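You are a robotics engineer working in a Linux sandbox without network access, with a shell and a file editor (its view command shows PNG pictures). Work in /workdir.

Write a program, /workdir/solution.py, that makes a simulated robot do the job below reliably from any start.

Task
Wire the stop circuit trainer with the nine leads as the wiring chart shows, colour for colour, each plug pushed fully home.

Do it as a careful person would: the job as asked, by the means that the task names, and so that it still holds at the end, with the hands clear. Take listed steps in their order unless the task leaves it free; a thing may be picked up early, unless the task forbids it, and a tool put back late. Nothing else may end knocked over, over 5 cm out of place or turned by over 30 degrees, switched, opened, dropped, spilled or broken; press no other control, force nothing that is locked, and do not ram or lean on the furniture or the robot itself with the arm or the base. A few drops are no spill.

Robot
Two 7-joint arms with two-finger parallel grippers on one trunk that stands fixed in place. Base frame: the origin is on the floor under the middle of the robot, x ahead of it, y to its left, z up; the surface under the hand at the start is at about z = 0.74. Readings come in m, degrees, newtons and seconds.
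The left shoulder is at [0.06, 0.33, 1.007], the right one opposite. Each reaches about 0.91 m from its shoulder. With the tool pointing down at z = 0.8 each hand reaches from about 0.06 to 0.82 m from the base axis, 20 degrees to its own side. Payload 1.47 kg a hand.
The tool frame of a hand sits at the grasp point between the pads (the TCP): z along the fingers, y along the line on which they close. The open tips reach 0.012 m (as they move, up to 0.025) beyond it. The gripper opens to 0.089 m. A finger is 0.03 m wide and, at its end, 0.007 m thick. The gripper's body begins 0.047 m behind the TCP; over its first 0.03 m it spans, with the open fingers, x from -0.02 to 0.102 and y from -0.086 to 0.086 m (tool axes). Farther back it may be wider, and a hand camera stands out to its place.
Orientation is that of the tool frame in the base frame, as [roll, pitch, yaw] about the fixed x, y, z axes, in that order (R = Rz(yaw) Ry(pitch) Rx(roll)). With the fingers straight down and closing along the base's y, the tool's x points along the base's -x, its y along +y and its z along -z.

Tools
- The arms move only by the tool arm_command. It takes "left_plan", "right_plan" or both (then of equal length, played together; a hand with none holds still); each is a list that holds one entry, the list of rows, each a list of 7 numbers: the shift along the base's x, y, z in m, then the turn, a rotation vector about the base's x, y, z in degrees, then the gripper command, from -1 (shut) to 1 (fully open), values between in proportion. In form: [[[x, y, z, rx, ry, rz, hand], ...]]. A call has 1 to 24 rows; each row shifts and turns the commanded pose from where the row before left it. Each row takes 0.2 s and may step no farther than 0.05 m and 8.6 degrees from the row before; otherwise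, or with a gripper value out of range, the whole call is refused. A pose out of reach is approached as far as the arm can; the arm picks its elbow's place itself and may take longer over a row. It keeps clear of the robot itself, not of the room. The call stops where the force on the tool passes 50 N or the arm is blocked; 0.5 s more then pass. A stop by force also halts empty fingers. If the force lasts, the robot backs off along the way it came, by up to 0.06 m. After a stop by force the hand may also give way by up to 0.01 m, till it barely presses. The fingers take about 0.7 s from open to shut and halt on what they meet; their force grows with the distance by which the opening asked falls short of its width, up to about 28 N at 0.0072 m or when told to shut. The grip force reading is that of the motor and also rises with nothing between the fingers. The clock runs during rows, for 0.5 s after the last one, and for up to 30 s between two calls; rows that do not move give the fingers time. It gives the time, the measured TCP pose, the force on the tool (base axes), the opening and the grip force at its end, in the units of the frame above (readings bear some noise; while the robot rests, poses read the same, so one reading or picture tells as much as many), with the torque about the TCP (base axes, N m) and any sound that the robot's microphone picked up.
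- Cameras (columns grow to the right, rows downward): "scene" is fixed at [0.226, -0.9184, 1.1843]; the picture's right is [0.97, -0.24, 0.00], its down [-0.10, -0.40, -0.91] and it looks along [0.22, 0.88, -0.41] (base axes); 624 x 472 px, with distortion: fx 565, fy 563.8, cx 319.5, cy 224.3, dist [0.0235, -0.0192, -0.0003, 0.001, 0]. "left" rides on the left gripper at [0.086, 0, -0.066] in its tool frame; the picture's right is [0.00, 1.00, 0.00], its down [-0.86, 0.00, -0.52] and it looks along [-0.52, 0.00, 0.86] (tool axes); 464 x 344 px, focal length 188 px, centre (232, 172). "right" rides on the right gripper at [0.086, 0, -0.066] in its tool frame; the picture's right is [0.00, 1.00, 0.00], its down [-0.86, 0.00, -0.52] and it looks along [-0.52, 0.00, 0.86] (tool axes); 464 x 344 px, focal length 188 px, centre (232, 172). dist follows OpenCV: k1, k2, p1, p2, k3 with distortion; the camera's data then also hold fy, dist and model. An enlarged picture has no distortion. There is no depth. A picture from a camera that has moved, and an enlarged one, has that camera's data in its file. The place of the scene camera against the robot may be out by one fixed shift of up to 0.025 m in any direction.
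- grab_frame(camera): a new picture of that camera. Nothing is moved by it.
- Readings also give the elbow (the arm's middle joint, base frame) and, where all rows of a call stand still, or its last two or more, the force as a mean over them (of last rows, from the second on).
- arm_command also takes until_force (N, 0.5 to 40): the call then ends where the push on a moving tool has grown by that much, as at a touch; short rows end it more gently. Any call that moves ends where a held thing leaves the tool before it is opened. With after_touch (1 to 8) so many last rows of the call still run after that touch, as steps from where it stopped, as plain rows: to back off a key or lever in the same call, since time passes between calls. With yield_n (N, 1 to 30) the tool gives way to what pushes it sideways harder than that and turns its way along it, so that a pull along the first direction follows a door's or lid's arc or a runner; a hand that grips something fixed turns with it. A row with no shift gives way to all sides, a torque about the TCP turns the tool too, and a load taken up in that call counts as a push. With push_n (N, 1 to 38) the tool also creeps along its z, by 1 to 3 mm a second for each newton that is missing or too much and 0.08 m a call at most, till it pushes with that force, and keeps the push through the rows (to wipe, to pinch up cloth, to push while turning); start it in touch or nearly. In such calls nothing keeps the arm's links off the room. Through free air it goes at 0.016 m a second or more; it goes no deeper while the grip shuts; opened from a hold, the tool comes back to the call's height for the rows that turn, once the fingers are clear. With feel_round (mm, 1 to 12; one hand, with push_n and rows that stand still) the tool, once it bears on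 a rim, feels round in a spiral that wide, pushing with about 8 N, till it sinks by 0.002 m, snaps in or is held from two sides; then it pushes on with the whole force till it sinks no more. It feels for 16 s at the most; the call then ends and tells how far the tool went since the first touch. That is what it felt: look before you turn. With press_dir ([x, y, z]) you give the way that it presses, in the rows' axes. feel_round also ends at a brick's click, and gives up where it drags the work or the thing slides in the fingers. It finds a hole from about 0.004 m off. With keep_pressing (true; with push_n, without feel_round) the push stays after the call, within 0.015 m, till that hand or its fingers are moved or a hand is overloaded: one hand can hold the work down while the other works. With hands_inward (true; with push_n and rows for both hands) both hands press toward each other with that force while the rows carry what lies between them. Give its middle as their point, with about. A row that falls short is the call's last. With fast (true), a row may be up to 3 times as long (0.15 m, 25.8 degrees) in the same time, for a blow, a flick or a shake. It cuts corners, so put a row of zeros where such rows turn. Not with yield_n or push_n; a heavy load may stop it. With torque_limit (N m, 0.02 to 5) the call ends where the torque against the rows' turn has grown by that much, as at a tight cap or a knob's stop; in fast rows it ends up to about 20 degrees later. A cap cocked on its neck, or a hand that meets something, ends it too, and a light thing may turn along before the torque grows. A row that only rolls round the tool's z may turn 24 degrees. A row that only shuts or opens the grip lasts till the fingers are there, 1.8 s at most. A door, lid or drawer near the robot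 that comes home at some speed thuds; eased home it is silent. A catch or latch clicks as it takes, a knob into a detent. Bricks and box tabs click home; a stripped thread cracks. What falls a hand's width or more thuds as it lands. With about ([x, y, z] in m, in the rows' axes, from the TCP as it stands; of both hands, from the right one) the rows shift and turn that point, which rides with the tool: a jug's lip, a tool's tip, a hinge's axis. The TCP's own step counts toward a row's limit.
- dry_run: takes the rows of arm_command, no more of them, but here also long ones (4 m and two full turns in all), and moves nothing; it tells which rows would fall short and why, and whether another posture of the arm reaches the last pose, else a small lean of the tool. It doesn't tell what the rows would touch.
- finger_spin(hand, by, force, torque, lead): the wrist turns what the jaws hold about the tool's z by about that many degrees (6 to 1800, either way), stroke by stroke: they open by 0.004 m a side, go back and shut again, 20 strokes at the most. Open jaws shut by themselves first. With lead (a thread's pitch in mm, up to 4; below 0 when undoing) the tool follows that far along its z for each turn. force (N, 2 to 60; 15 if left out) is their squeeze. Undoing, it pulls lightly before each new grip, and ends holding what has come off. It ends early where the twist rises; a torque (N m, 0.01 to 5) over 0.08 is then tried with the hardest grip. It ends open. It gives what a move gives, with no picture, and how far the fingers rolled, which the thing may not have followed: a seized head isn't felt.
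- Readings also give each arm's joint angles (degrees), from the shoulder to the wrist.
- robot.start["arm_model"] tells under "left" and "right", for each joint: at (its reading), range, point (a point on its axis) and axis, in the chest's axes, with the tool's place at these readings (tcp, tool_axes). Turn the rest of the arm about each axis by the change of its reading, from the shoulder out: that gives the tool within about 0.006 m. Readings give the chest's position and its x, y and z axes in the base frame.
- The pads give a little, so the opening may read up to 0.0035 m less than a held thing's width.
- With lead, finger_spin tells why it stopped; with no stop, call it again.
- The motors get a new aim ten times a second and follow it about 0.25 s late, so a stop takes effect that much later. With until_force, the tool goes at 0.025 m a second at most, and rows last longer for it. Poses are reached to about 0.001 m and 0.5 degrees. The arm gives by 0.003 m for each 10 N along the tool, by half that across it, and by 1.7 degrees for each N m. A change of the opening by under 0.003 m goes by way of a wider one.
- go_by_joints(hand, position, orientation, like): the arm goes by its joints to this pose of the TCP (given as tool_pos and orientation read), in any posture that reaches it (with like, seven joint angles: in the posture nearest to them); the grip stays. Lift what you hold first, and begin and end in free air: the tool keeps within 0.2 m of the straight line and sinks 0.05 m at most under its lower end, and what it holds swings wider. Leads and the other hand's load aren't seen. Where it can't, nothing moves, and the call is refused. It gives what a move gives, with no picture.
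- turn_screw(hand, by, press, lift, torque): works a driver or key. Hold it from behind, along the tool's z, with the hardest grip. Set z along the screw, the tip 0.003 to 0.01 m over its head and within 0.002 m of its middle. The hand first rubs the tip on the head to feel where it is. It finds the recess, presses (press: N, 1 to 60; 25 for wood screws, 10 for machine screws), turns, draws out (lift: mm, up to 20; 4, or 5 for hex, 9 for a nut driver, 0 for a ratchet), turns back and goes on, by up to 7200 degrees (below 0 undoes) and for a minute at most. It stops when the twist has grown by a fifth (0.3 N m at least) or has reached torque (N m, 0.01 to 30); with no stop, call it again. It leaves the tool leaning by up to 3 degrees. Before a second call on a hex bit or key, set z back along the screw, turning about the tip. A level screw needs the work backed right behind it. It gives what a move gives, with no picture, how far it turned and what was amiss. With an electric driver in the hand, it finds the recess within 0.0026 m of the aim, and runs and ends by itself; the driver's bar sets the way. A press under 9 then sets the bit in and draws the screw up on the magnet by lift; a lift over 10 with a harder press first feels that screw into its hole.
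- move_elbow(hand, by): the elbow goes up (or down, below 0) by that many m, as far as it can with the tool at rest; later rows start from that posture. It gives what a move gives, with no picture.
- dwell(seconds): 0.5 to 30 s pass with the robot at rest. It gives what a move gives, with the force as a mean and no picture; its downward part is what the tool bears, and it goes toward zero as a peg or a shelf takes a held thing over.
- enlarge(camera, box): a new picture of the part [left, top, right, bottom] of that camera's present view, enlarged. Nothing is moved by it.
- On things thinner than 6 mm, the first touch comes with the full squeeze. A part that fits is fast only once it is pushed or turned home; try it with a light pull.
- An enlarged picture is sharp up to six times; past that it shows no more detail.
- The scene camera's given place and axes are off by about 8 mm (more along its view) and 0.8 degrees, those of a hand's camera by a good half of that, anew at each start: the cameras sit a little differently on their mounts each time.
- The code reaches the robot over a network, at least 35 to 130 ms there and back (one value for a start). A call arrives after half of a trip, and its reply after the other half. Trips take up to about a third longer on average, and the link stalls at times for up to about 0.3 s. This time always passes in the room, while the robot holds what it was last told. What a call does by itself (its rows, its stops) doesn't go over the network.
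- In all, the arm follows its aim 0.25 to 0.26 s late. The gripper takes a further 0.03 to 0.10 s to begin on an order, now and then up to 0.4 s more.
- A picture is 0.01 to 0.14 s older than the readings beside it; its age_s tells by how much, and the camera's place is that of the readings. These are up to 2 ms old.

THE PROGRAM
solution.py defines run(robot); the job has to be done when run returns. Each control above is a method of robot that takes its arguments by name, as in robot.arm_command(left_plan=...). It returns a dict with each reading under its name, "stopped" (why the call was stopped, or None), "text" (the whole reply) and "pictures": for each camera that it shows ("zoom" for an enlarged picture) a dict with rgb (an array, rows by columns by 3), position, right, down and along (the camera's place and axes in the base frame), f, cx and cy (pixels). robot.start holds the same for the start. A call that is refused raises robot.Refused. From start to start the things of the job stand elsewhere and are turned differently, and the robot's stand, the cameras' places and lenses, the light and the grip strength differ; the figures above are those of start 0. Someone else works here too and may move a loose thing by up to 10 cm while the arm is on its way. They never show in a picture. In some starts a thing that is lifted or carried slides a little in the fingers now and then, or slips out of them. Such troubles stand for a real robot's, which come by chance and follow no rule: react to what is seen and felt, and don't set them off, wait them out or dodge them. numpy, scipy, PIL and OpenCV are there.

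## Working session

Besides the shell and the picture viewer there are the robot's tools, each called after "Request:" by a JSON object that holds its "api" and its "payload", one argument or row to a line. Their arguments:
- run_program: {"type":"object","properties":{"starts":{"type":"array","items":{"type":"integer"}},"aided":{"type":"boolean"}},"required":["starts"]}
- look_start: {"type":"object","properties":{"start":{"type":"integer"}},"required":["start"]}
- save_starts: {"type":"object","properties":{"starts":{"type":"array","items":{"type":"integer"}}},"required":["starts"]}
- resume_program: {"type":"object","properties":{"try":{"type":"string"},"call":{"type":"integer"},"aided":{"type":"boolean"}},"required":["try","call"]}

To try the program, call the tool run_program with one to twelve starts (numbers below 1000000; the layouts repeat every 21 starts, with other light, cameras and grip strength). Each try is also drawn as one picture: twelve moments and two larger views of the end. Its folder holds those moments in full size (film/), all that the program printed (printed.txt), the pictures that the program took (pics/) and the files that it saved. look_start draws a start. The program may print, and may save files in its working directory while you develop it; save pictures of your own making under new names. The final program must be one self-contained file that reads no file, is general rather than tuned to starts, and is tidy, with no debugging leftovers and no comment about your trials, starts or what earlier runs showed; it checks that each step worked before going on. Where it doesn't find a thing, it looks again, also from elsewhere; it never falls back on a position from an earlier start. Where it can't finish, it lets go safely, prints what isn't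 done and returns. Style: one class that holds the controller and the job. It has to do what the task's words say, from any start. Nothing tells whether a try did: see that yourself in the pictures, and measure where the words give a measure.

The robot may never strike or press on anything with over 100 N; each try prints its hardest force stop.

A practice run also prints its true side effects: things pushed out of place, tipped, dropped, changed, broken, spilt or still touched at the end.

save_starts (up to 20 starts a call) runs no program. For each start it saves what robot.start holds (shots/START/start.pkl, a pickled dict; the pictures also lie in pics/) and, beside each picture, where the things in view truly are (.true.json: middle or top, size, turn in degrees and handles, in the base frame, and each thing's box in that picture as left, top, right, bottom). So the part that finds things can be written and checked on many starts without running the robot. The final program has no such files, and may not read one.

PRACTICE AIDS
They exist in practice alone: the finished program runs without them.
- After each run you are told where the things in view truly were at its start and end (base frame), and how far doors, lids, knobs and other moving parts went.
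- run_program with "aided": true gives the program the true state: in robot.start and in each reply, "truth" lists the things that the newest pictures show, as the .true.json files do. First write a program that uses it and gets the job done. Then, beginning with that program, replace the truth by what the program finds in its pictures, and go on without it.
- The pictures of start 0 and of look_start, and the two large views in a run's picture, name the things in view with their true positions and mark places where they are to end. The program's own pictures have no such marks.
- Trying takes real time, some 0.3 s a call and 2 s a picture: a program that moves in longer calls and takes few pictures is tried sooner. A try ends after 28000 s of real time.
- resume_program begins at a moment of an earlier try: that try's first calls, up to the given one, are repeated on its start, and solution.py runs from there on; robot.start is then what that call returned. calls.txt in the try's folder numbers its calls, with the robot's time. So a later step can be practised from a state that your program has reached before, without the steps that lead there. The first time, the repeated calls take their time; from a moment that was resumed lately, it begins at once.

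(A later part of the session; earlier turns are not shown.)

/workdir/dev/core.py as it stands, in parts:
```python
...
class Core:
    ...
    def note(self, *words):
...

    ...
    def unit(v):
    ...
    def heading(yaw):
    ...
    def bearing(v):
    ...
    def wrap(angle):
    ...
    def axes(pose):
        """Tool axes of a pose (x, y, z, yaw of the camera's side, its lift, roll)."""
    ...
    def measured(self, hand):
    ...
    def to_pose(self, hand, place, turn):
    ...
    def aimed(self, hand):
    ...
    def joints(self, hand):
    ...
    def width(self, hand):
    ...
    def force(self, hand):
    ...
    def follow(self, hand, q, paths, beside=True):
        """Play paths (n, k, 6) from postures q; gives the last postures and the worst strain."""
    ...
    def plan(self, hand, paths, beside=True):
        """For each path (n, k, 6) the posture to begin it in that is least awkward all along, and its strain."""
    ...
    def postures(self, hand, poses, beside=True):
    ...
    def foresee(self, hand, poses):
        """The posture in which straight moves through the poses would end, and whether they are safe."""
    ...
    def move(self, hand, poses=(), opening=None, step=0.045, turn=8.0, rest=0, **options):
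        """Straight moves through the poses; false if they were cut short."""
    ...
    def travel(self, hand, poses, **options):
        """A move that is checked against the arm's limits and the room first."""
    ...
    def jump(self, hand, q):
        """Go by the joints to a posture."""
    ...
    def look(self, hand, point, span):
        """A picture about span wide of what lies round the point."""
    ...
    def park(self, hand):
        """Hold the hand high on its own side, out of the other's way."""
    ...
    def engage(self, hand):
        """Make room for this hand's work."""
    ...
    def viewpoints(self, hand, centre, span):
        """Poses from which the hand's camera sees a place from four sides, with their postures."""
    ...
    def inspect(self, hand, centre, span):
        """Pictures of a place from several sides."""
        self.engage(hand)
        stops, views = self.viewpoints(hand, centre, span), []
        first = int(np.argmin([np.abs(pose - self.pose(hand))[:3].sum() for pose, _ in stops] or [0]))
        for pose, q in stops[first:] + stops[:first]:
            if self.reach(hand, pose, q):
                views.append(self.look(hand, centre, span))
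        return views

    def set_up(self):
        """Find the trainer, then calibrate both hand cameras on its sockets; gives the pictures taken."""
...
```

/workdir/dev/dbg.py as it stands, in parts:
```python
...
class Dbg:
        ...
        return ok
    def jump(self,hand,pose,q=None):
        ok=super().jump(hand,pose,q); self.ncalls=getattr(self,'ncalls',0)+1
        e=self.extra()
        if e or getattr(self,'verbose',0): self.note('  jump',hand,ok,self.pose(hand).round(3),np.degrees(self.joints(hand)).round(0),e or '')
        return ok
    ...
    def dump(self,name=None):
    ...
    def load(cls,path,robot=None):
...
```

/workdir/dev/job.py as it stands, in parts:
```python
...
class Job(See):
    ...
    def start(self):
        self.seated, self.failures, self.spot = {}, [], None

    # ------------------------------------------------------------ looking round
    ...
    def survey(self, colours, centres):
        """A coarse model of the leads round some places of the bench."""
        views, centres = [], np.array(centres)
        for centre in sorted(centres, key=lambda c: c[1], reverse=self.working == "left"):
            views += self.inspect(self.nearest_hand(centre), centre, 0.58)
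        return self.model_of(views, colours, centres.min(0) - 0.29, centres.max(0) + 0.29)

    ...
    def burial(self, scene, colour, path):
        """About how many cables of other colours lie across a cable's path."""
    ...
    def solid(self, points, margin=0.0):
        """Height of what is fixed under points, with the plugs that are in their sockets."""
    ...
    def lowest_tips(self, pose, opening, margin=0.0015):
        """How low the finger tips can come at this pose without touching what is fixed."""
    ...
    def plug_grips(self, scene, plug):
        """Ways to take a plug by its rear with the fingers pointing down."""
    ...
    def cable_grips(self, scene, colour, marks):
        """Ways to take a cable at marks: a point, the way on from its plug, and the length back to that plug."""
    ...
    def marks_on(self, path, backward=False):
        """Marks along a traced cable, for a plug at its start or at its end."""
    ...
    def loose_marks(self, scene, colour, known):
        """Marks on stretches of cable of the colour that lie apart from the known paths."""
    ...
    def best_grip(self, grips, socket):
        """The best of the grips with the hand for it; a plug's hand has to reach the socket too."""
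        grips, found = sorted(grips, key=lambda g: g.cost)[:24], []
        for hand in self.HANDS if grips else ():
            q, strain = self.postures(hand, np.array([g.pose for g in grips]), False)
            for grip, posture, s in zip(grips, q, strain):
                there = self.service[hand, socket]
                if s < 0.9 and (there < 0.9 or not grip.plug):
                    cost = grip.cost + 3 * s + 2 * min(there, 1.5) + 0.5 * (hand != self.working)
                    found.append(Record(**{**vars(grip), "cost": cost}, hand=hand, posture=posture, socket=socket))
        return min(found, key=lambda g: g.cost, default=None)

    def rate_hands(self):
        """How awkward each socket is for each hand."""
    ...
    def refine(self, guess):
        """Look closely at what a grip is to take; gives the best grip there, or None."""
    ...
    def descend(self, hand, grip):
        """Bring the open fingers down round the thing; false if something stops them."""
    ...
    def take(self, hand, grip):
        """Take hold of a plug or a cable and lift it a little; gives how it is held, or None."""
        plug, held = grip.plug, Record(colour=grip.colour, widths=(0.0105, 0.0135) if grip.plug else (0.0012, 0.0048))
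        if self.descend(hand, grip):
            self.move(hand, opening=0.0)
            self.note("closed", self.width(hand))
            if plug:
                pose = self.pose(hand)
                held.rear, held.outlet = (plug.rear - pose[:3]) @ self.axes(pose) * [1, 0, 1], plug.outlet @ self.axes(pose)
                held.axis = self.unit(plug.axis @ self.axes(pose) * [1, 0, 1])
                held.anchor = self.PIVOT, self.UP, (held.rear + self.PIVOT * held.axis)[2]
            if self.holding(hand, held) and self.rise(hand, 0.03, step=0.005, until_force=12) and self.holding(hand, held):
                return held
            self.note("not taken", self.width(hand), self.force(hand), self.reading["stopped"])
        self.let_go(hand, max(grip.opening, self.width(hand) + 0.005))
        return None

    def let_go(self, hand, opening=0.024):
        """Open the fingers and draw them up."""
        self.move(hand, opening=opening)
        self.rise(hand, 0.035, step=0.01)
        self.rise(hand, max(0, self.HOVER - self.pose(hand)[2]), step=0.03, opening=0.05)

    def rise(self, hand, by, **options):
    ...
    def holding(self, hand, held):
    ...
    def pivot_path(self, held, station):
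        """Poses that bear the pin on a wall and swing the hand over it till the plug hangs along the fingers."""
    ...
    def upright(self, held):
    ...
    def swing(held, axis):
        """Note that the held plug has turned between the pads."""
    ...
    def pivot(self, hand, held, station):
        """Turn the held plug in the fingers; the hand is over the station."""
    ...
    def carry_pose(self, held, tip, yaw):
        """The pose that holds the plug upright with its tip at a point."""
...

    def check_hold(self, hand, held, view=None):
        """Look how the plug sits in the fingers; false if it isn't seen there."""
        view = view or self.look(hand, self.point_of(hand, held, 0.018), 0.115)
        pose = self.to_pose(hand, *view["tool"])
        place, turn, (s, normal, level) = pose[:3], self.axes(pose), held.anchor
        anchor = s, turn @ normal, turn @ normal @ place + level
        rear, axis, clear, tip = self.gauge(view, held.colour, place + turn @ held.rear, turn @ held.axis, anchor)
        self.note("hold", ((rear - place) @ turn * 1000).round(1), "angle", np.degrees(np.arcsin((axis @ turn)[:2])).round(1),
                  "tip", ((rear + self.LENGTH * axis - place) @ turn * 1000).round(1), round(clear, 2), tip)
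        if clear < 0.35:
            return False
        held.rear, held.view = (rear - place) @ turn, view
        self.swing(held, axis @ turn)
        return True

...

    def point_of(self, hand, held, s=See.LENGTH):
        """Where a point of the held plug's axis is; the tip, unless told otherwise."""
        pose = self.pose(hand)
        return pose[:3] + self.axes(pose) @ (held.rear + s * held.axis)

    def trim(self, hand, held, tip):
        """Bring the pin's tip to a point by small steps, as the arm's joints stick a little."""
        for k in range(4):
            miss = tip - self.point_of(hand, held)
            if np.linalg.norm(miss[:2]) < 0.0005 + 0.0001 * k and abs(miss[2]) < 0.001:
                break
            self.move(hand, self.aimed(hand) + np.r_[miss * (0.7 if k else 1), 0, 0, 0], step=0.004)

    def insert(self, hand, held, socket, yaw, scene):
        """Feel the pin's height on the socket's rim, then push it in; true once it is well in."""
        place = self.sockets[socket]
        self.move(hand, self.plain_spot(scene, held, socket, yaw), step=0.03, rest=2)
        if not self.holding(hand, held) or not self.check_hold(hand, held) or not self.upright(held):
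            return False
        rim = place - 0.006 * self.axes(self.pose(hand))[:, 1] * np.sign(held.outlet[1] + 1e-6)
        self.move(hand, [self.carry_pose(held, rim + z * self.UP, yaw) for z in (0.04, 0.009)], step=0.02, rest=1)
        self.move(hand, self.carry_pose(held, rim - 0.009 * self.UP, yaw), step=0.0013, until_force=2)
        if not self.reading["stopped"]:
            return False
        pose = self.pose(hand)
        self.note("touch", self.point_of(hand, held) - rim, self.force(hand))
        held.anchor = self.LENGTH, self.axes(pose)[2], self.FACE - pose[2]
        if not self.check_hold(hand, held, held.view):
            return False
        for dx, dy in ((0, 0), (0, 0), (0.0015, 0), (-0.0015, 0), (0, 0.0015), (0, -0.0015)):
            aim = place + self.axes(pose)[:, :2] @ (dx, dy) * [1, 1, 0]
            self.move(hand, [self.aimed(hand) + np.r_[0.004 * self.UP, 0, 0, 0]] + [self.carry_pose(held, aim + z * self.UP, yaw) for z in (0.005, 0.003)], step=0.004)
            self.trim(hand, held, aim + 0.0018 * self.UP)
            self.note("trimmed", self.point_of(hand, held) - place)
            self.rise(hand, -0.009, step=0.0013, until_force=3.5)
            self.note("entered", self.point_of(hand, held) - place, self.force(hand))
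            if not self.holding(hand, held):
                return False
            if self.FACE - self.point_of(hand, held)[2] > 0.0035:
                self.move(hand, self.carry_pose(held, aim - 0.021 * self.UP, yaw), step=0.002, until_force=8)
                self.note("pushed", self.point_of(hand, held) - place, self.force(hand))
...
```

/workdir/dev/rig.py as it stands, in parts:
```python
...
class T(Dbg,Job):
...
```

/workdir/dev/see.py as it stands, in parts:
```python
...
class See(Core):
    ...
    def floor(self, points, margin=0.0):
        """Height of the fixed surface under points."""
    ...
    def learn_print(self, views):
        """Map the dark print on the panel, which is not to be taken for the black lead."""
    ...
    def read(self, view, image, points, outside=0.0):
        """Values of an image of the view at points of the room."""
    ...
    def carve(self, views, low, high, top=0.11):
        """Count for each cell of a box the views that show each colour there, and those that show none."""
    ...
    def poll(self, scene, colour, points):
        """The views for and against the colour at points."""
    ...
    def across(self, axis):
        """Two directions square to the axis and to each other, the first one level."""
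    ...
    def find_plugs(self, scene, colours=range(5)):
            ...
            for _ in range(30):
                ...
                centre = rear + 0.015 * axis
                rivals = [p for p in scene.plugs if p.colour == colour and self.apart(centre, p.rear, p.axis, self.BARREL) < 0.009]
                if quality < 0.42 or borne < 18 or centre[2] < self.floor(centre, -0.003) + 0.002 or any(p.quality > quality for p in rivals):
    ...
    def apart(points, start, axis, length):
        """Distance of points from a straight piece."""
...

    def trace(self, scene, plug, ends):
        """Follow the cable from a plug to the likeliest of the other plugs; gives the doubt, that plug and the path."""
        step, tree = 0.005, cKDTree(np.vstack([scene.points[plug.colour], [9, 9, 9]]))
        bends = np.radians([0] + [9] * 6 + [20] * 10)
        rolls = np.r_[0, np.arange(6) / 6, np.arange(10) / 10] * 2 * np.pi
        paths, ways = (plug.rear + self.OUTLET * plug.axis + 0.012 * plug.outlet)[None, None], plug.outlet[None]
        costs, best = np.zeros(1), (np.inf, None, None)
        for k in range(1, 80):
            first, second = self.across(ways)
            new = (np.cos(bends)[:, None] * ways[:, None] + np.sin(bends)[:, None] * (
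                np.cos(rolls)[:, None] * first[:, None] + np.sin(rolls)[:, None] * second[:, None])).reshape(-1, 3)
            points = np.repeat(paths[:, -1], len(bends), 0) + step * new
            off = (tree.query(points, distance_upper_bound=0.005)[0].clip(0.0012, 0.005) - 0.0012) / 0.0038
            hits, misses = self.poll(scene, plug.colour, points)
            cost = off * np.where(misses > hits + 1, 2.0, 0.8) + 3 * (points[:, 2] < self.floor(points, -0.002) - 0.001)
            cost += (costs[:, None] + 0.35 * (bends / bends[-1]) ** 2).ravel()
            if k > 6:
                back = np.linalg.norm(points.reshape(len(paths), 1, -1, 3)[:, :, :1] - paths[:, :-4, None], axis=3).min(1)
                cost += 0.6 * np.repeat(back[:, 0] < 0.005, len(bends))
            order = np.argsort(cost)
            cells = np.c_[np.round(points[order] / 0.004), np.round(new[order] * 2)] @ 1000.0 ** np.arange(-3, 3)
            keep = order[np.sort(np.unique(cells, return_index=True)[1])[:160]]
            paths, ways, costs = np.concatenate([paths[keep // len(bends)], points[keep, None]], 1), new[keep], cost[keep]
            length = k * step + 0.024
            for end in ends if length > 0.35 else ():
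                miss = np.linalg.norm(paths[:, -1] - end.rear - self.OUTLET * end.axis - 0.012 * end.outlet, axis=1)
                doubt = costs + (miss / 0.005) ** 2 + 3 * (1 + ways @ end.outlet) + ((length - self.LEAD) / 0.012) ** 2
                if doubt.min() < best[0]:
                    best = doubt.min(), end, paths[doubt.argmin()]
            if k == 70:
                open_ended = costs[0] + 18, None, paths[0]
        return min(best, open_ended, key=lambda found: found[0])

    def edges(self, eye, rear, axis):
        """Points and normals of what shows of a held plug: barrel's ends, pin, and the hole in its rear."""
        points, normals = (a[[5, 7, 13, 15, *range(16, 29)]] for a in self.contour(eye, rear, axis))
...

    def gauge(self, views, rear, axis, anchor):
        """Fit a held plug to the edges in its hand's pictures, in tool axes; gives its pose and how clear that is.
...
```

```bash
cd /workdir/dev; python - <<'E'
s=open('dbg.py').read()
s=s.replace("def jump(self,hand,pose,q=None):\n        ok=super().jump(hand,pose,q)","def jump(self,hand,q):\n        ok=super().jump(hand,q)")
open('dbg.py','w').write(s)

s=open('see.py').read()
a=s.index('    def trace(self'); b=s.index('    def edges(self')
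s=s[:a]+'''    def trace(self, scene, plug, ends):
        """Follow the cable from a plug; gives the doubt and the path to each of the other plugs, and last to nowhere."""
        step, tree = 0.005, cKDTree(np.vstack([scene.points[plug.colour], [9, 9, 9]]))
        bends = np.radians([0] + [10] * 6 + [24] * 10)
        rolls = np.r_[0, np.arange(6) / 6, np.arange(10) / 10] * 2 * np.pi
        paths, ways = (plug.rear + self.OUTLET * plug.axis + 0.012 * plug.outlet)[None, None], plug.outlet[None]
        costs, found = np.zeros(1), [(np.inf, None)] * (len(ends) + 1)
        for k in range(1, 80):
            first, second = self.across(ways)
            new = (np.cos(bends)[:, None] * ways[:, None] + np.sin(bends)[:, None] * (
                np.cos(rolls)[:, None] * first[:, None] + np.sin(rolls)[:, None] * second[:, None])).reshape(-1, 3)
            points = np.repeat(paths[:, -1], len(bends), 0) + step * new
            off = (tree.query(points, distance_upper_bound=0.005)[0].clip(0.0012, 0.005) - 0.0012) / 0.0038
            hits, misses = self.poll(scene, plug.colour, points)
            cost = off * np.where(misses > hits + 1, 2.0, 0.8)
            cost += 3 * (points[:, 2] < self.floor(points, -0.002) - 0.001) * (points[:, 0] > self.TABLE[0])
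            cost += (costs[:, None] + 0.45 * (bends / bends[-1]) ** 2).ravel()
            if k > 6:
                back = np.linalg.norm(points.reshape(len(paths), 1, -1, 3)[:, :, :1] - paths[:, :-4, None], axis=3).min(1)
                cost += 0.6 * np.repeat(back[:, 0] < 0.005, len(bends))
            order = np.argsort(cost)
            cells = np.c_[np.round(points[order] / 0.005), np.round(new[order] * 1.5)] @ 1000.0 ** np.arange(-3, 3)
            keep = order[np.sort(np.unique(cells, return_index=True)[1])[:200]]
            paths, ways, costs = np.concatenate([paths[keep // len(bends)], points[keep, None]], 1), new[keep], cost[keep]
            length = k * step + 0.024
            for n, end in enumerate(ends if length > 0.35 else ()):
                miss = np.linalg.norm(paths[:, -1] - end.rear - self.OUTLET * end.axis - 0.012 * end.outlet, axis=1)
                doubt = costs + (miss / 0.007) ** 2 + 3 * (1 + ways @ end.outlet) + ((length - self.LEAD) / 0.012) ** 2
                if doubt.min() < found[n][0]:
                    found[n] = doubt.min(), paths[doubt.argmin()]
            if k == 70:
                found[-1] = costs[0] + 18, paths[0]
        return np.array([doubt for doubt, _ in found]), [path for _, path in found]

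'''+s[b:]
s=s.replace('''                rivals = [p for p in scene.plugs if p.colour == colour and self.apart(centre, p.rear, p.axis, self.BARREL) < 0.009]''','''                rivals = [p for p in scene.plugs if p.colour == colour and self.apart(centre, p.rear, p.axis, self.BARREL) < 0.0102]''')
open('see.py','w').write(s)

s=open('job.py').read()
s=s.replace('''        self.seated, self.failures, self.spot = {}, [], None
''','''        self.seated, self.failures, self.bystanders, self.spot, self.stalls = {}, [], [], np.zeros(3), 0
        self.random = np.random.default_rng(0)
''')
s=s.replace('''        views, centres = [], np.array(centres)
''','''        views, centres = [], np.array(centres) + self.random.uniform(-0.05, 0.05, 3) * (self.stalls > 0) * [1, 1, 0]
''')
s=s.replace('''self.rise(hand, 0.03, step=0.005, until_force=12)''','''self.rise(hand, 0.03, step=0.005, until_force=pull)''')
s=s.replace('''        if self.descend(hand, grip):
            self.move(hand, opening=0.0)''','''        pull = 25 if plug and plug.axis[2] < -0.94 else 8
        if self.descend(hand, grip):
            self.move(hand, opening=0.0)''')
s=s.replace('''        self.engage(hand)
        if not self.reach(hand, lifted(self.HOVER - grip.pose[2]), grip.posture):
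            return False
''','''        self.engage(hand)
        (q,), (strain,) = self.plan(hand, np.array([[lifted(self.HOVER - grip.pose[2]), grip.pose]]))
        if strain >= 1 or not self.reach(hand, lifted(self.HOVER - grip.pose[2]), q):
            self.note("unreachable", strain)
            return False
''')
s=s.replace('''            q, strain = self.postures(hand, np.array([g.pose for g in grips]), False)
            for grip, posture, s in zip(grips, q, strain):''','''            strain = self.plan(hand, np.array([[np.r_[g.pose[:2], self.HOVER, g.pose[3:]], g.pose] for g in grips]), False)[1]
            for grip, s in zip(grips, strain):''')
s=s.replace("hand=hand, posture=posture, socket=socket","hand=hand, socket=socket")
a=s.index('    def check_hold(self')
s=s[:a]+'''    def point_of(self, hand, held, s=See.LENGTH):
        """Where a point of the held plug's axis is; the tip, unless told otherwise."""
        pose = self.pose(hand)
        return pose[:3] + self.axes(pose) @ (held.rear + s * held.axis)

    def check_hold(self, held):
        """Work out from its pictures how the plug sits in the fingers; false if it can't be plugged in so."""
        rear, axis, clear = self.gauge(held.views, held.rear, held.axis, held.anchor)
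        pose = self.to_pose(held.views[-1]["hand"], *held.views[-1]["tool"])
        barrel = pose[:3] + (rear + np.linspace(0.01, 0.026, 5)[:, None] * axis) @ self.axes(pose).T
        likes = [self.read(held.views[-1], like, barrel).mean() for like in held.views[-1]["like"][:4]] + [0.3]
        self.note("hold", (rear * 1000).round(1), "angle", np.degrees(np.arcsin(axis[:2])).round(1),
                  "tip", ((rear + self.LENGTH * axis) * 1000).round(1), round(clear, 2), np.round(likes, 1))
        held.rear = rear
        self.swing(held, axis)
        return clear > 0.42 and np.argmax(likes) == held.colour and self.upright(held)

    def hover(self, hand, held, socket, yaw):
        """Take pictures of the held plug from three places near its socket; gives the cable that lies round the socket."""
        place, held.views = self.sockets[socket], []
        for ahead, aside in ((0.045, 0.022), (0.045, -0.022), (0.022, 0)):
            tip = place + ahead * self.heading(yaw) + aside * self.heading(yaw + 90) + 0.045 * self.UP
            self.move(hand, self.carry_pose(held, tip, yaw), step=0.02, rest=2)
            held.views.append(self.look(hand, self.point_of(hand, held, 0.027), 0.135))
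        scene = self.carve(held.views, place - 0.03, place + 0.03, self.FACE + 0.014)
        offsets = [(points - place)[:, :2] for points in scene.points]
        cover = np.vstack([o[np.linalg.norm(o, axis=1) < limit] for o, limit in zip(offsets, [0.007] * 4 + [0.011])])
        self.note("cover", len(cover), [len(o) for o in offsets], held.views[0].get("call"))
        return np.vstack(offsets), cover

    def touch(self, hand, held, point, yaw):
        """Set the pin down on the panel, which tells how long the held plug stands out; gives the correction, or None."""
        height = self.point_of(hand, held)[2] - self.FACE
        self.move(hand, [self.carry_pose(held, point + z * self.UP, yaw) for z in (max(height, 0.009), 0.009)], step=0.02, rest=1)
        if self.move(hand, self.carry_pose(held, point - 0.01 * self.UP, yaw), step=0.0013, until_force=2) or not self.holding(hand, held):
            return None
        pose, early = self.pose(hand), self.point_of(hand, held)[2] - self.FACE
        self.note("touch", self.point_of(hand, held) - point, self.force(hand))
        self.rise(hand, 0.004, step=0.004)
        held.anchor = self.LENGTH, self.axes(pose)[2], self.FACE - pose[2]
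        return early if self.check_hold(held) else None

    def sweep(self, hand, held, socket, yaw, cable, cover, before):
        """Push the cable that covers a socket aside with the pin; gives the way it was pushed."""
        place, options = self.sockets[socket], []
        empty = np.array([p for n, p in self.sockets.items() if n not in self.seated and n != socket] + [[9, 9, 9]])
        near = cable[np.linalg.norm(cable, axis=1) < 0.016]
        run = np.linalg.eigh(np.cov(near.T))[1][:, 1]
        for way in self.heading(np.arange(0, 360, 22.5)):
            line = place + np.arange(-0.016, 0.046, 0.002)[:, None] * way
            blocked = np.flatnonzero(self.solid(line[8:], 0.008) > self.FACE + 0.001)
            length = min(0.03 + 0.007 * len(before), 0.002 * np.r_[blocked, 99][0] - 0.002)
            for back in (0.006, 0.011, 0.016):
                start, end = place - back * way, place + length * way
                cost = (np.linalg.norm(cable - start[:2], axis=1) < 0.004).sum() + 6 * np.mean(cover @ way[:2] < -back)
                cost += 4 * abs(run @ way[:2]) - 300 * cover.mean(0) @ way[:2] + 100 * back - 200 * length
                cost += 20 * (self.solid(start, 0.008) > self.FACE + 0.001) + 1.5 * sum(way @ b > 0.5 for b in before)
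                cost += 2 * (np.linalg.norm(empty - end, axis=1).min() < 0.02) + way[0]
                options.append((cost, start, end, way))
        _, start, end, way = min(options, key=lambda option: option[0])
        self.note("sweep", start - place, end - place)
        if self.touch(hand, held, start, yaw) is not None:
            self.trim(hand, held, start + 0.0012 * self.UP)
            self.move(hand, self.aimed(hand) + np.r_[end - start, 0, 0, 0], step=0.004, until_force=3)
            self.move(hand, self.aimed(hand) - np.r_[0.006 * way, 0, 0, 0])
        self.rise(hand, self.FACE + 0.045 - self.point_of(hand, held)[2], step=0.015)
        return way

    def trim(self, hand, held, tip):
        """Bring the pin's tip to a point by small steps, as the arm's joints stick a little."""
        for k in range(4):
            miss = tip - self.point_of(hand, held)
            if np.linalg.norm(miss[:2]) < 0.0005 + 0.0001 * k and abs(miss[2]) < 0.0008:
                break
            self.move(hand, self.aimed(hand) + np.r_[miss * (0.7 if k else 1), 0, 0, 0], step=0.004)

    def insert(self, hand, held, socket, yaw):
        """Clear the socket, feel the pin's height on its rim, then push the pin in; true once it is well in."""
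        place, sweeps = self.sockets[socket], []
        while True:
            cable, cover = self.hover(hand, held, socket, yaw)
            if not self.holding(hand, held) or not self.check_hold(held):
                return False
            if len(cover) < 5 or len(sweeps) == 4:
                break
            sweeps.append(self.sweep(hand, held, socket, yaw, cable, cover, sweeps))
        side = self.heading(yaw + 90) * np.sign(held.outlet[1] + 1e-6)
        for rim in (place + 0.006 * side, place - 0.006 * side):
            early = self.touch(hand, held, rim, yaw)
            if early is None:
                return False
            if early < 0.0018:
                break
        for ahead, aside in ((0, 0), (0.0015, 0), (-0.0015, 0), (0, 0.0015), (0, -0.0015), (0.003, 0), (-0.003, 0)):
            aim = place + ahead * self.heading(yaw) + aside * side
            self.move(hand, [self.carry_pose(held, aim + z * self.UP, yaw) for z in (0.005, 0.003)], step=0.004)
            self.trim(hand, held, aim + 0.0018 * self.UP)
            self.rise(hand, -0.009, step=0.0013, until_force=3.5)
            self.note("entered", self.point_of(hand, held) - place, self.force(hand))
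            if not self.holding(hand, held):
                return False
            if self.FACE - self.point_of(hand, held)[2] > 0.0035:
                self.move(hand, self.carry_pose(held, aim - 0.021 * self.UP, yaw), step=0.002, until_force=8)
                self.note("pushed", self.point_of(hand, held) - place, self.force(hand))
                return True
            self.rise(hand, 0.004, step=0.004)
        return False

    def feel_top(self, hand, top):
        """How far above the pose top the shut fingers meet something; -1 if they meet nothing."""
        free = self.move(hand, top - np.r_[0.004 * self.UP, 0, 0, 0], step=0.002, until_force=2)
        return -1 if free else self.pose(hand)[2] - top[2]

    def press_home(self, hand, socket, yaw):
        """Press on the plug with shut fingers unless it is home; gives how far it then stands proud."""
        top = np.r_[self.sockets[socket] + (self.BARREL + self.TIPS) * self.UP, yaw, 0, 0]
        lifted = lambda z: top + np.r_[z * self.UP, 0, 0, 0]
        self.move(hand, lifted(0.02), step=0.02)
        self.move(hand, opening=0.0)
        proud = self.feel_top(hand, top)
        for push in (22, 32):
            if proud < (0.0002 if push == 22 else 0.0008):
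                break
            self.move(hand, rest=9, push_n=push)
            self.note("pressed", self.pose(hand) - top, self.force(hand))
            self.move(hand, lifted(0.016), rest=1)
            self.aim[hand] = self.measured(hand)
            self.move(hand, lifted(0.008), step=0.004)
            proud = self.feel_top(hand, top)
        self.note("proud", socket, proud)
        self.move(hand, lifted(0.025))
        return proud

    # ------------------------------------------------------------ carrying

    def bare_places(self, scene, hand):
        """Places on the table with a cost for laying a plug there."""
        spots = np.mgrid[-0.11:0.24:0.01, -0.55:0.45:0.01, 0:1].reshape(3, -1).T
        spots = spots[self.solid(spots, 0.03) == 0]
        seen = sum(self.read(v, v["hidden"], spots, 9.0) < 0.005 for v in scene.views)
        room = cKDTree(np.vstack([scene.all[:, :2], np.full((12, 2), 9)])).query(spots[:, :2], 12)[0][:, -1].clip(0, 0.09)
        walls = sum(self.solid(spots, margin) > 0.01 for margin in (0.04, 0.05, 0.06, 0.07, 0.08))
        reach = np.linalg.norm((spots - self.arms[hand]["point"][0])[:, :2], axis=1)
        cost = -100 * room + 0.8 * walls + 3 * (seen < 2) + 60 * (-0.07 - spots[:, 0]).clip(0) + self.random.uniform(0, 0.5, len(spots))
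        return spots, cost + 60 * (reach - 0.55).clip(0) + 100 * (0.29 - reach).clip(0) + 60 * (spots[:, 1] - 0.36).clip(0)

    def landing_spot(self, scene, hand, socket):
        """A bare place on the table for a lead's free plug, within the lead's reach of the socket."""
        spots, cost = self.bare_places(scene, hand)
        far = np.linalg.norm((spots - self.sockets[socket])[:, :2], axis=1)
        return spots[np.argmin(cost + 5 * far + 150 * (far - 0.27).clip(0))]

    def outlet_cost(self, socket, way, anchor):
        """How bad a way it is for the cable to leave a socket: it is to keep off the others and run to the near edge."""
        place = self.sockets[socket]
        empty = np.array([p for n, p in self.sockets.items() if n not in self.seated and n != socket] + [[9, 9, 9]])
        blocked = self.solid(place + np.arange(0.015, 0.045, 0.005)[:, None] * way, 0.004).max() > 0.045
        cost = 6 * np.exp(-(self.apart(empty, place, way, 0.1) / 0.02) ** 2).sum() + 2 * blocked
        return cost + 2 * way[0] * (len(self.seated) < 16) - way @ self.unit((anchor - place) * [1, 1, 0])

    def lift_free(self, hand, spot):
        """Lift the held lead till it hangs free over the spot."""
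        here, shoulder, paths = self.aimed(hand), self.arms[hand]["point"][0], []
        away = (here[:3] - shoulder) * [1, 1, 0]
        low = np.r_[here[:2], 0.14, here[3:]]
        for top, far in ((0.54, 0.6), (0.54, 0.5), (0.5, 0.55), (0.5, 0.42)):
            above = shoulder + self.unit(away) * np.clip(np.linalg.norm(away), 0.3, far)
            for tilt, turn in ((0, 0), (30, 0), (55, 0), (30, 40), (30, -40)):
                first = self.wrap(self.bearing(away) + turn - here[3])
                for yaw in here[3] + np.array([first, first - 360 * np.sign(first)]):
                    high = np.r_[above[:2], top, yaw, tilt, 0]
                    end = yaw + self.wrap(self.bearing(spot - shoulder) - self.bearing(away))
                    paths.append([here, low, (low + high) / 2, high, np.r_[spot[:2], top, end, tilt, 0]])
        strain = self.follow(hand, np.tile(self.joints(hand), (len(paths), 1)), np.array(paths))[1]
        path = paths[int(np.argmin(strain.clip(0.7) + 0.003 * np.arange(len(paths))))]
        self.note("lift", strain.min(), np.round(path[3], 2))
        return strain.min() < 1.1 and self.move(hand, path[1:4], until_force=5) and self.move(hand, path[4], step=0.02, rest=4)

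    def swing_to(self, hand, paths, costs, high):
        """Turn the hand at a high place and go on to where the best of the paths begins; gives its number, or None."""
        shoulder = self.arms[hand]["point"][0]
        away = (high - shoulder) * [1, 1, 0]
        high = high + self.unit(away) * max(0, 0.3 - np.linalg.norm(away))
        paths = np.array([np.vstack([np.r_[high, path[0][3], 0, 0], path]) for path in paths])
        q, strain = self.plan(hand, paths)
        total = costs + 2 * strain + 0.7 * np.abs(q[:, 6] - self.joints(hand)[6]) + 99 * (strain >= 1)
        for k in np.argsort(total)[:3]:
            if strain[k] < 1 and self.reach(hand, paths[k, 0], q[k], sag=0.05, step=0.02):
                return k if self.foresee(hand, paths[k, 1:])[1] and self.move(hand, paths[k, 1], step=0.02) else None
        self.note("no swing", strain.min(), self.aimed(hand), np.degrees(self.joints(hand)).round())
        return None

    def put_down(self, hand, held, spot):
        """Lay what is held on the table, at the spot if the arm gets there, and let go."""
        self.note("put down", self.width(hand))
        if self.width(hand) > 0.0012:
            self.rise(hand, max(0, self.HOVER - self.pose(hand)[2]), step=0.02, until_force=5)
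            if spot is not None:
                paths = [[np.r_[spot[:2], z, yaw, 0, 0] for z in (0.13, 0.03)] for yaw in self.aimed(hand)[3] + np.arange(0, 360, 45)]
                self.swing_to(hand, paths, 0, np.r_[spot[:2], 0.18])
            here = self.aimed(hand)
            low = np.r_[here[:2], self.lowest_tips(here * [1, 1, 1, 1, 0, 0], 0.03, 0.005) + self.TIPS + 0.005, here[3], 0, 0]
            if self.travel(hand, low + np.r_[0.06 * self.UP, 0, 0, 0], step=0.02):
                self.move(hand, low, step=0.004, until_force=2)
        self.let_go(hand, 0.03)
        return False

    def lay_out(self, grip, scene, tether):
        """Take a lead by its cable and lay its plug on a bare place."""
        hand, slack = grip.hand, grip.mark[2]
        held = self.take(hand, grip)
        if held is None:
            return False
        self.spot = spot = self.landing_spot(scene, hand, grip.socket if tether is None else tether.socket)
        if tether:
            tail = self.sockets[tether.socket]
            free = self.rise(hand, max(0, self.HOVER - 0.03 - self.pose(hand)[2]), until_force=5)
        else:
            spots, cost = self.bare_places(scene, hand)
            tail = spots[np.argmin(cost + 60 * np.abs(np.linalg.norm(spots - spot, axis=1) - 0.24))]
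            free = self.lift_free(hand, tail) and self.rise(hand, self.LEAD - slack - self.pose(hand)[2], step=0.015)
        self.note("lay out", free, spot, tail, self.width(hand))
        if not free or not self.holding(hand, held):
            return self.put_down(hand, held, None)
        way = self.unit((spot - tail) * [1, 1, 0])
        high, low = spot - 0.03 * way + (slack + 0.08) * self.UP, spot - 0.85 * slack * way
        low[2] = self.solid(low, 0.03) + 0.05
        if tether:
            high, low = (tail + self.unit(p - tail) * min(np.linalg.norm(p - tail), self.LEAD - slack - 0.04) for p in (high, low))
            high[2], low[2] = max(high[2], 0.12), max(low[2], self.solid(low, 0.03) + 0.05)
        turns = np.arange(-160, 161, 40)
        paths = [[np.r_[high, yaw, 0, 0], np.r_[low, yaw, 0, 0]] for yaw in self.bearing(-way) + grip.turn + turns]
        k = self.swing_to(hand, paths, np.abs(turns) / 40, (self.aimed(hand)[:3] + high) / 2)
        if k is not None:
            self.move(hand, paths[k][1], step=0.005, until_force=3)
        here = self.aimed(hand)
        self.move(hand, np.r_[here[:2], self.lowest_tips(here, 0.02, 0.005) + self.TIPS + 0.006, here[3:]], step=0.005, until_force=2)
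        self.let_go(hand)
        self.peek(hand, spot, 0.6)
        return k is not None

    def plug_in(self, grip, scene, tether):
        """Take a plug, turn it upright and put it into its socket."""
        hand, socket, place = grip.hand, grip.socket, self.sockets[grip.socket]
        held = self.take(hand, grip)
        if held is None:
            return False
        if tether:
            anchor, self.spot = tether.rear + 0.04 * tether.outlet, self.landing_spot(scene, hand, tether.socket)
            free = self.rise(hand, self.HOVER - self.pose(hand)[2], until_force=5)
        else:
            anchor = self.spot = self.landing_spot(scene, hand, socket)
            free = self.lift_free(hand, self.spot)
            self.peek(hand, self.pose(hand)[:3] - 0.25 * self.UP, 0.8)
            free = free and self.rise(hand, 0.40 - self.pose(hand)[2], step=0.015)
        self.note("spot", self.spot, free, self.width(hand))
        if not free or not self.holding(hand, held):
            return self.put_down(hand, held, None)
        high = np.r_[anchor[:2] + 0.3 * (place - anchor)[:2], 0.3]
        if not self.upright(held):
            stations = self.stations(scene, (anchor, place))[:20]
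            if tether:
                high = np.r_[(anchor + stations[0].place)[:2] / 2, 0.24]
            k = self.swing_to(hand, [self.pivot_path(held, s)[[0, 1, 6, 11]] for s in stations], np.array([s.cost for s in stations]), high)
            self.note("station", k, k is not None and stations[k])
            if k is None or not self.holding(hand, held) or not self.pivot(hand, held, stations[k]):
                return self.put_down(hand, held, self.spot)
        bearings = np.arange(0, 360, 15)
        yaws = bearings + np.degrees(np.arctan2(held.outlet[1], held.outlet[0]))
        paths = [[self.carry_pose(held, place + d * self.heading(yaw) + z * self.UP, yaw) for d, z in ((0.045, 0.07), (0, 0))] for yaw in yaws]
        k = self.swing_to(hand, paths, np.array([self.outlet_cost(socket, way, anchor) for way in self.heading(bearings)]), high - 0.03 * self.UP)
        self.note("outlet", k is not None and bearings[k])
        if k is None or not self.holding(hand, held) or not self.insert(hand, held, socket, yaws[k]) and self.holding(hand, held):
            self.peek(hand, place, 0.2)
            return self.put_down(hand, held, self.spot)
        outlet = self.unit(self.axes(self.pose(hand)) @ held.outlet * [1, 1, 0])
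        self.move(hand, opening=0.02)
        self.rise(hand, 0.025, step=0.01)
        proud = self.press_home(hand, socket, yaws[k])
        if proud > -0.003:
            self.seated[socket] = Record(colour=grip.colour, rear=place + (self.BARREL + max(proud, 0)) * self.UP, axis=-self.UP,
                                         outlet=outlet, socket=socket, home=proud < 0.001, checked=False)
        self.rise(hand, self.HOVER + 0.02 - self.pose(hand)[2], opening=self.SPAN)
        self.peek(hand, place, 0.5)
        return socket in self.seated

    # ------------------------------------------------------------ the job

    def colour_of(self, socket):
        return next(self.COLOURS.index(lead[0]) for lead in self.WIRING if socket in lead[1:])

    def mate_of(self, socket):
        return next(lead[3 - lead.index(socket)] for lead in self.WIRING if socket in lead[1:])

    def choices(self, scene, plug, marks, socket, extra):
        """The best grip on a plug and the best on its cable, with an extra cost."""
        direct = plug and self.best_grip(self.plug_grips(scene, plug), socket)
        cable = self.best_grip(self.cable_grips(scene, self.colour_of(socket), marks), socket)
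        found = [(extra + more, g) for more, g in ((0, direct), (7, cable)) if g]
        for more, grip in found:
            grip.marks, grip.extra = marks, more
        return [g for _, g in found]

    def attempt(self, grips, scene, tether):
        """Go through the most promising grips till one is borne out by a close look, and use it."""
        grips = sorted(grips, key=lambda g: g.cost + g.extra)[:4]
        self.note("choices", *[self.told(g) for g in grips])
        self.stalls += 1
        for k, guess in enumerate(grips):
            grip = self.refine(guess)
            rival = min([g.cost + g.extra for g in grips[k + 1:]] + [np.inf])
            if grip and grip.cost < (10 if grip.plug else 25) + 2 * self.stalls and \\
                    (grip.cost < guess.cost + 3 or grip.cost + guess.extra < rival + 3):
                done = self.plug_in(grip, scene, tether) if grip.plug else self.lay_out(grip, scene, tether)
                self.note("RESULT", "plug" if grip.plug else "cable", grip.socket, done)
                self.failures += [] if done else [grip.point]
                self.stalls = 0 if grip.socket in self.seated else self.stalls - 0.5 * done
                return
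            self.failures.append(guess.point)

    def disorder(self, lead):
        """How much a lead's cable would lie in the way of the sockets still empty."""
        empty = np.array([p for n, p in self.sockets.items() if n not in self.seated and n not in lead[1:]] or [[9, 9, 9]])
        return sum((np.exp(-((empty[:, 1] - y) / 0.06) ** 2) * (empty[:, 0] < x - 0.01)).sum() for x, y, _ in map(self.sockets.get, lead[1:]))

    def wired_paths(self, scene, colour):
        """The runs of the cables of a colour that are plugged in at both ends."""
        plugs = [p for n, p in self.seated.items() if p.colour == colour and self.mate_of(n) in self.seated]
        return [self.trace(scene, p, [])[1][0] for p in plugs]

    def begin_lead(self, leads):
        """Choose among the leads still to do the one that comes best, and work on its first plug."""
        leads = list({lead[0]: lead for lead in leads[::-1]}.values())
        least = min(map(self.disorder, leads))
        leads = [lead for lead in leads if self.disorder(lead) < least + 3 + self.stalls]
        scene = self.survey([self.colour_of(lead[1]) for lead in leads], [(0.07, y, 0) for y in self.ZONES])
        grips = []
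        for lead in leads:
            colour, extra = self.colour_of(lead[1]), 3 * (self.disorder(lead) - least)
            plugs = [p for p in scene.plugs if p.colour == colour and p.quality > 0.5]
            for plug in plugs:
                others = [p for p in plugs if p is not plug]
                doubts, paths = self.trace(scene, plug, others)
                k = doubts.argmin()
                buried = self.burial(scene, colour, paths[k])
                stuck = k < len(others) and others[k].axis[2] < -0.94
                self.note("lead", lead, plug.centre.round(3), "doubt %.0f buried %.1f" % (doubts[k], buried), k < len(others) and others[k].centre.round(3))
                grips += self.choices(scene, plug, self.marks_on(paths[k]), lead[1], extra + 5 * buried + 9 * stuck + 12 * max(0, 0.75 - plug.quality))
            if self.stalls or not plugs:
                grips += self.choices(scene, None, self.loose_marks(scene, colour, self.wired_paths(scene, colour)), lead[1], extra + 15)
        self.bystanders = scene.plugs
        self.attempt(grips, scene, None)

    def partner(self, scene, tether):
        """The loose plug of the lead whose other plug is in, or None if that isn't clear, and marks on its cable."""
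        plugs = [p for p in scene.plugs if np.linalg.norm(p.centre - tether.rear) < self.LEAD]
        alone = sum(self.colour_of(n) == tether.colour and n not in self.seated for n in self.sockets) == 1
        outward, paths = self.trace(scene, tether, plugs)
        found = []
        for plug, doubt, path in zip(plugs, outward, paths):
            doubts, back = self.trace(scene, plug, [tether] + [p for p in plugs if p is not plug])
            marks = self.marks_on(path, True) if doubt < doubts[[0, -1]].min() else self.marks_on(back[-int(doubts[-1] < doubts[0])])
            odds = min(doubt, doubts[0], 60) - np.r_[doubts[1:-1], 60].min()
            stayed = any(p.colour == plug.colour and np.linalg.norm(p.centre - plug.centre) < 0.012 for p in self.bystanders)
            suspicion = 0.3 * max(0, odds + 20) + 8 * stayed + 30 * max(0, np.linalg.norm(plug.centre - self.spot) - 0.15)
            found.append((suspicion + 20 * max(0, 0.65 - plug.quality), plug, marks))
            self.note("partner?", plug.centre, plug.quality, doubt, doubts.round(), stayed, found[-1][0])
        found.sort(key=lambda f: f[0])
        rivals = [f[0] for f in found if np.linalg.norm(f[1].centre - found[0][1].centre) > 0.02]
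        if found and (alone or found[0][0] < min([11] + [r - 4 for r in rivals])):
            return found[0][1:]
        return None, self.marks_on(paths[-1], True)

    def finish_lead(self, tether, socket):
        """Work on the loose plug of the lead whose other plug is in."""
        place = self.sockets[tether.socket]
        centres = [(0.04, place[1] + y, 0) for y in (-0.2, 0.2)] if self.stalls >= 1 else [(0.35 * place + 0.65 * self.spot) * [0.6, 1, 0]]
        scene = self.survey([tether.colour], centres)
        plug, marks = self.partner(scene, tether)
        grips = self.choices(scene, plug, [m for m in marks if m[2] < 0.14 + 0.04 * self.stalls], socket, 0)
        if plug is not None or self.stalls >= 1:
            self.attempt(grips, scene, tether)
        else:
            self.stalls += 1

    def reseat(self, plug):
        """Draw out a plug that isn't home, and put it in again."""
        place, tether = self.sockets[plug.socket], self.seated.get(self.mate_of(plug.socket))
        scene = self.survey([], [place * [0, 1, 0]])
        del self.seated[plug.socket]
        plug.centre, plug.margin = plug.rear + 0.015 * plug.axis, 1
        grip = self.best_grip(self.plug_grips(scene, plug), plug.socket)
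        self.note("RESEAT", plug.socket, self.told(grip))
        if not grip or not self.plug_in(grip, scene, tether):
            self.failures.append(plug.centre)
            self.check(plug)

    def check(self, plug):
        """Feel whether a plug is still in its socket and home, and press it home if need be."""
        hand = min(self.HANDS, key=lambda h: max(self.service[h, plug.socket], 0.6) - 0.1 * (h == self.working))
        place = self.sockets[plug.socket]
        self.engage(hand)
        yaws = self.bearing(place - self.arms[hand]["point"][0]) + np.array([0, 45, -45, 90, -90])
        q, strain = self.plan(hand, np.array([[np.r_[place[:2], z, yaw, 0, 0] for z in (0.15, 0.085)] for yaw in yaws]))
        k, plug.checked = np.argmin(strain.clip(0.6)), True
        self.seated[plug.socket] = plug
        if self.reach(hand, np.r_[place[:2], 0.15, yaws[k], 0, 0], q[k]):
            proud = self.press_home(hand, plug.socket, yaws[k])
            plug.home, plug.rear = proud < 0.001, place + (self.BARREL + max(proud, 0)) * self.UP
            if proud < -0.003:
                del self.seated[plug.socket]
            self.rise(hand, 0.15 - self.pose(hand)[2])

    def next_step(self):
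        """Do the next thing that the job needs; false once there is none."""
        amiss = [p for p in self.seated.values() if not p.home]
        half = [n for n in self.seated if self.mate_of(n) not in self.seated]
        leads = [lead for lead in self.WIRING if lead[1] not in self.seated and lead[2] not in self.seated]
        unchecked = [p for p in self.seated.values() if not p.checked]
        self.note("=====", len(self.seated), list(self.seated)[-2:], "stalls", self.stalls)
        if amiss:
            self.reseat(amiss[0])
        elif half:
            self.finish_lead(self.seated[half[0]], self.mate_of(half[0]))
        elif leads:
            self.begin_lead(leads)
        else:
            for plug in sorted(unchecked, key=lambda p: (p.rear[1], p.rear[0])):
                self.check(plug)
        return bool(amiss or half or leads or unchecked)

    def wire(self):
        for _ in range(self.TRIES):
            if not self.next_step():
                break

    def run(self):
        self.start()
        self.learn_print(self.set_up())
        self.rate_hands()
        self.wire()
        for hand in self.HANDS:
            self.park(hand)

    def show(self, scene):
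        pass

    def peek(self, hand, point, span):
        pass

    def told(self, g):
        return g and "<%s %s %s %s %s c%.1f+%.1f>" % (
            self.COLOURS[g.colour], "plug" if g.plug else "cable%.0f" % (1000 * g.mark[2]), g.socket, g.hand, (g.point * 1000).round().astype(int), g.cost, getattr(g, "extra", 0))
'''
s=s.replace('''        self.engage(hand)
        stops, views''','''XX''')
open('job.py','w').write(s)
s=open('core.py').read()
s=s.replace('''        self.engage(hand)
        stops, views = self.viewpoints(hand, centre, span), []
''','''        self.engage(hand)
        if self.opening[hand] < self.SPAN:
            self.move(hand, opening=self.SPAN)
        stops, views = self.viewpoints(hand, centre, span), []
''')
open('core.py','w').write(s)
E
sed -i 's/step=0.03, opening=0.05)/step=0.03, opening=self.SPAN)/' job.py
cat t_b.py; python t_h.py 015 4 1
```

```text
from vis import *
class T(Dbg,See):
    def note(s,*a): pass
def truth(s,k):
    T_={}
    for f in glob.glob('/workdir/shots/%d/pics/*.true.json'%(k%21)):
        j=json.load(open(f)); j=j if isinstance(j,list) else j.get('things',j)
        for t in j:
            if 'plug' in t['name']: T_[(t['name'],tuple(t['centre']))]=t
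    return [(s.COLOURS.index(n.split()[0]),s.turn.T@(np.array(m)-s.origin),t) for (n,m),t in T_.items()]
def load(k,run='015'):
    d='/workdir/runs/%s_start%d'%(run,k); n=T.load(d+'/setup.pkl').ncalls; V=views(d,n+1)
    if run!='008': return T.load(d+'/setup.pkl'),V
    if not os.path.exists(d+'/cal.pkl'):
        s=T.load(d+'/end.pkl'); s.calibrate(views(d),0.003); s.learn_print(views(d,0,n)); s.dump(d+'/cal.pkl')
    return T.load(d+'/cal.pkl'),V
if __name__=='__main__':
  ims=[]
  for k in map(int,sys.argv[2:]):
    s,V=load(k,sys.argv[1])
    t=time.time(); [s.study(v) for v in V]; t1=time.time(); sc=s.carve(V,np.array([-1,-1]),np.array([1,1])); t2=time.time(); s.find_plugs(sc); t3=time.time()
    out=[]
    for c,m,tt in truth(s,k):
        e=[(np.linalg.norm(p.rear+0.024*p.axis+0.0045*p.outlet-m),i) for i,p in enumerate(sc.plugs) if p.colour==c]
        out.append('%s%.0f'%('ygbrk'[c],min(e)[0]*1000 if e else 999))
    print(k,'t %.1f %.1f %.1f'%(t1-t,t2-t1,t3-t2),[sum(p.colour==c for p in sc.plugs) for c in range(5)],' '.join(out),'| q',' '.join('%s%.0f/%.0f'%('ygbrk'[p.colour],p.quality*100,p.margin*100) for p in sc.plugs if p.quality<0.75 or p.margin<0.25))
    ims.append(top(s,sc,lo=(-0.2,-0.58),hi=(0.33,0.48)))
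  mont(ims[:2],'/workdir/pics/a.png',1)
4 {'D': (np.float64(0.6), np.float64(0.4)), 'H': (np.float64(0.0), np.float64(0.8)), 'E': (np.float64(0.0), np.float64(0.0)), 'K': (np.float64(0.0), np.float64(0.0)), 'R': (np.float64(0.6), np.float64(0.0)), 'P': (np.float64(0.6), np.float64(0.1))}
lead ('blue', 'R', 'N') [-0.039 -0.398  0.007] doubt 20 buried 0.0 [ 0.071 -0.398  0.006]
lead ('blue', 'R', 'N') [ 0.036 -0.272  0.006] doubt 7 buried 0.0 [ 0.071 -0.398  0.006]
lead ('blue', 'R', 'N') [ 0.055 -0.452  0.006] doubt 10 buried 0.0 [ 0.036 -0.272  0.006]
lead ('blue', 'R', 'N') [ 0.071 -0.398  0.006] doubt 7 buried 0.0 [ 0.036 -0.272  0.006]
lead ('green', 'D', 'H') [0.066 0.063 0.007] doubt 8 buried 0.0 [ 0.056 -0.036  0.035]
lead ('green', 'D', 'H') [0.088 0.171 0.006] doubt 27 buried 1.2 [0.095 0.005 0.039]
lead ('green', 'D', 'H') [ 0.056 -0.036  0.035] doubt 8 buried 0.0 [0.066 0.063 0.007]
lead ('green', 'D', 'H') [0.095 0.005 0.039] doubt 14 buried 0.0 [ 0.056 -0.036  0.035]
<green plug D right [ 56 -36  35] c1.5+1.0>
<blue cable67 R right [  21 -438    8] c3.5+8.3>
<blue plug R right [  71 -398    6] c11.0+1.3>
<blue cable107 R right [ -38 -312    5] c5.2+8.3>
<green cable137 D right [156  52  16] c7.9+8.0>
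<blue cable57 R right [ -66 -418   18] c7.5+9.5>
15.1877121925354
1 {'D': (np.float64(0.0), np.float64(0.1)), 'H': (np.float64(0.0), np.float64(0.0)), 'E': (np.float64(0.0), np.float64(0.1)), 'K': (np.float64(0.5), np.float64(0.0)), 'R': (np.float64(0.0), np.float64(0.0)), 'P': (np.float64(0.0), np.float64(0.0))}
lead ('blue', 'R', 'N') [-0.052 -0.34   0.006] doubt 46 buried 0.0 False
lead ('blue', 'R', 'N') [ 0.081 -0.022  0.006] doubt 15 buried 4.7 [0.074 0.093 0.006]
lead ('blue', 'R', 'N') [0.074 0.093 0.006] doubt 11 buried 5.0 [ 0.081 -0.022  0.006]
lead ('blue', 'R', 'N') [-0.038 -0.379  0.006] doubt 8 buried 0.0 [-0.052 -0.34   0.006]
lead ('black', 'P', 'OUT') [ 0.059 -0.073  0.006] doubt 47 buried 7.0 False
lead ('green', 'D', 'H') [0.069 0.303 0.005] doubt 13 buried 3.9 [0.159 0.36  0.005]
lead ('green', 'D', 'H') [ 0.071 -0.105  0.006] doubt 16 buried 2.0 [0.11  0.04  0.039]
lead ('green', 'D', 'H') [0.159 0.36  0.005] doubt 25 buried 3.0 [0.069 0.303 0.005]
lead ('green', 'D', 'H') [0.11  0.04  0.039] doubt 15 buried 2.4 [ 0.071 -0.105  0.006]
<blue plug R right [ -38 -379    6] c7.7+1.8>
<blue plug R right [ -52 -340    6] c9.0+1.4>
<blue cable37 R right [ -70 -398    4] c1.9+8.8>
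<blue cable107 R right [-109 -296    3] c4.7+8.4>
<green plug D left [110  40  39] c1.3+12.1>
<green cable27 D left [137  40  30] c1.8+19.1>
15.586875438690186
```

```bash
cd /workdir
cat >> dev/rig.py <<'E'
def go(robot,minutes,state=None,steps=999):
    import importlib,time as tm
    t0=tm.time(); stamp=lambda:os.path.exists('/workdir/dev/RELOAD') and os.path.getmtime('/workdir/dev/RELOAD')
    last=stamp()
    if state: s=T.load(state,robot)
    else:
        s=T(robot); s.start(); s.learn_print(s.set_up()); s.rate_hands()
    errors=0
    for n in range(steps):
        if tm.time()-t0>60*minutes or os.path.exists('STOP') or os.path.exists('/workdir/dev/STOP') or errors>2: break
        if stamp()!=last:
            last=stamp()
            for m in ('core','see','job','dbg','vis','rig'): importlib.reload(sys.modules[m])
            s.__class__=sys.modules['rig'].T; s.note('RELOADED')
        s.dump('step_%04d.pkl'%s.ncalls)
        try:
            if not s.next_step(): s.note('FINISHED'); break
        except Exception:
            s.note('ERROR',traceback.format_exc()); errors+=1
            for h in s.HANDS:
                if s.opening[h]<0.05: s.let_go(h)
    for h in s.HANDS: s.park(h)
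    s.dump('end.pkl'); print(len(s.seated),'seated; wall min',round((tm.time()-t0)/60),'cpu',round(tm.process_time()))
E
sed -i '/^        s.dump()$/d' dev/rig.py
cat > solution.py <<'E'
import sys; sys.path.insert(0,'/workdir/dev')
from rig import *
def run(robot):
    go(robot,14)
E
cd dev; python -c "import rig"; sed -n 1,14p rig.py
```

```text
import sys; sys.path.insert(0,'/workdir/dev')
from job import *; from dbg import *
import vis, traceback
class T(Dbg,Job):
    def show(s,scene):
        os.makedirs('scenes',exist_ok=True)
        hi=scene.low[:2]+np.array(scene.votes.shape[1:])*s.CELL
        px=0.001 if hi[1]-scene.low[1]>0.4 else 0.0005
        cv2.imwrite('scenes/%04d.png'%s.ncalls,vis.top(s,scene,px=px,lo=scene.low[:2],hi=hi))
        s.note('scene',[v['call'] for v in scene.views][::4],' '.join('(%.0f,%.0f,%.0f q%.0f m%.0f)'%(*p.centre*1000,p.quality*100,p.margin*100) for p in scene.plugs))
    def peek(s,hand,point,span): s.side(point,span)
def go(robot,minutes,state=None,steps=999):
    import importlib,time as tm
    t0=tm.time(); stamp=lambda:os.path.exists('/workdir/dev/RELOAD') and os.path.getmtime('/workdir/dev/RELOAD')
```

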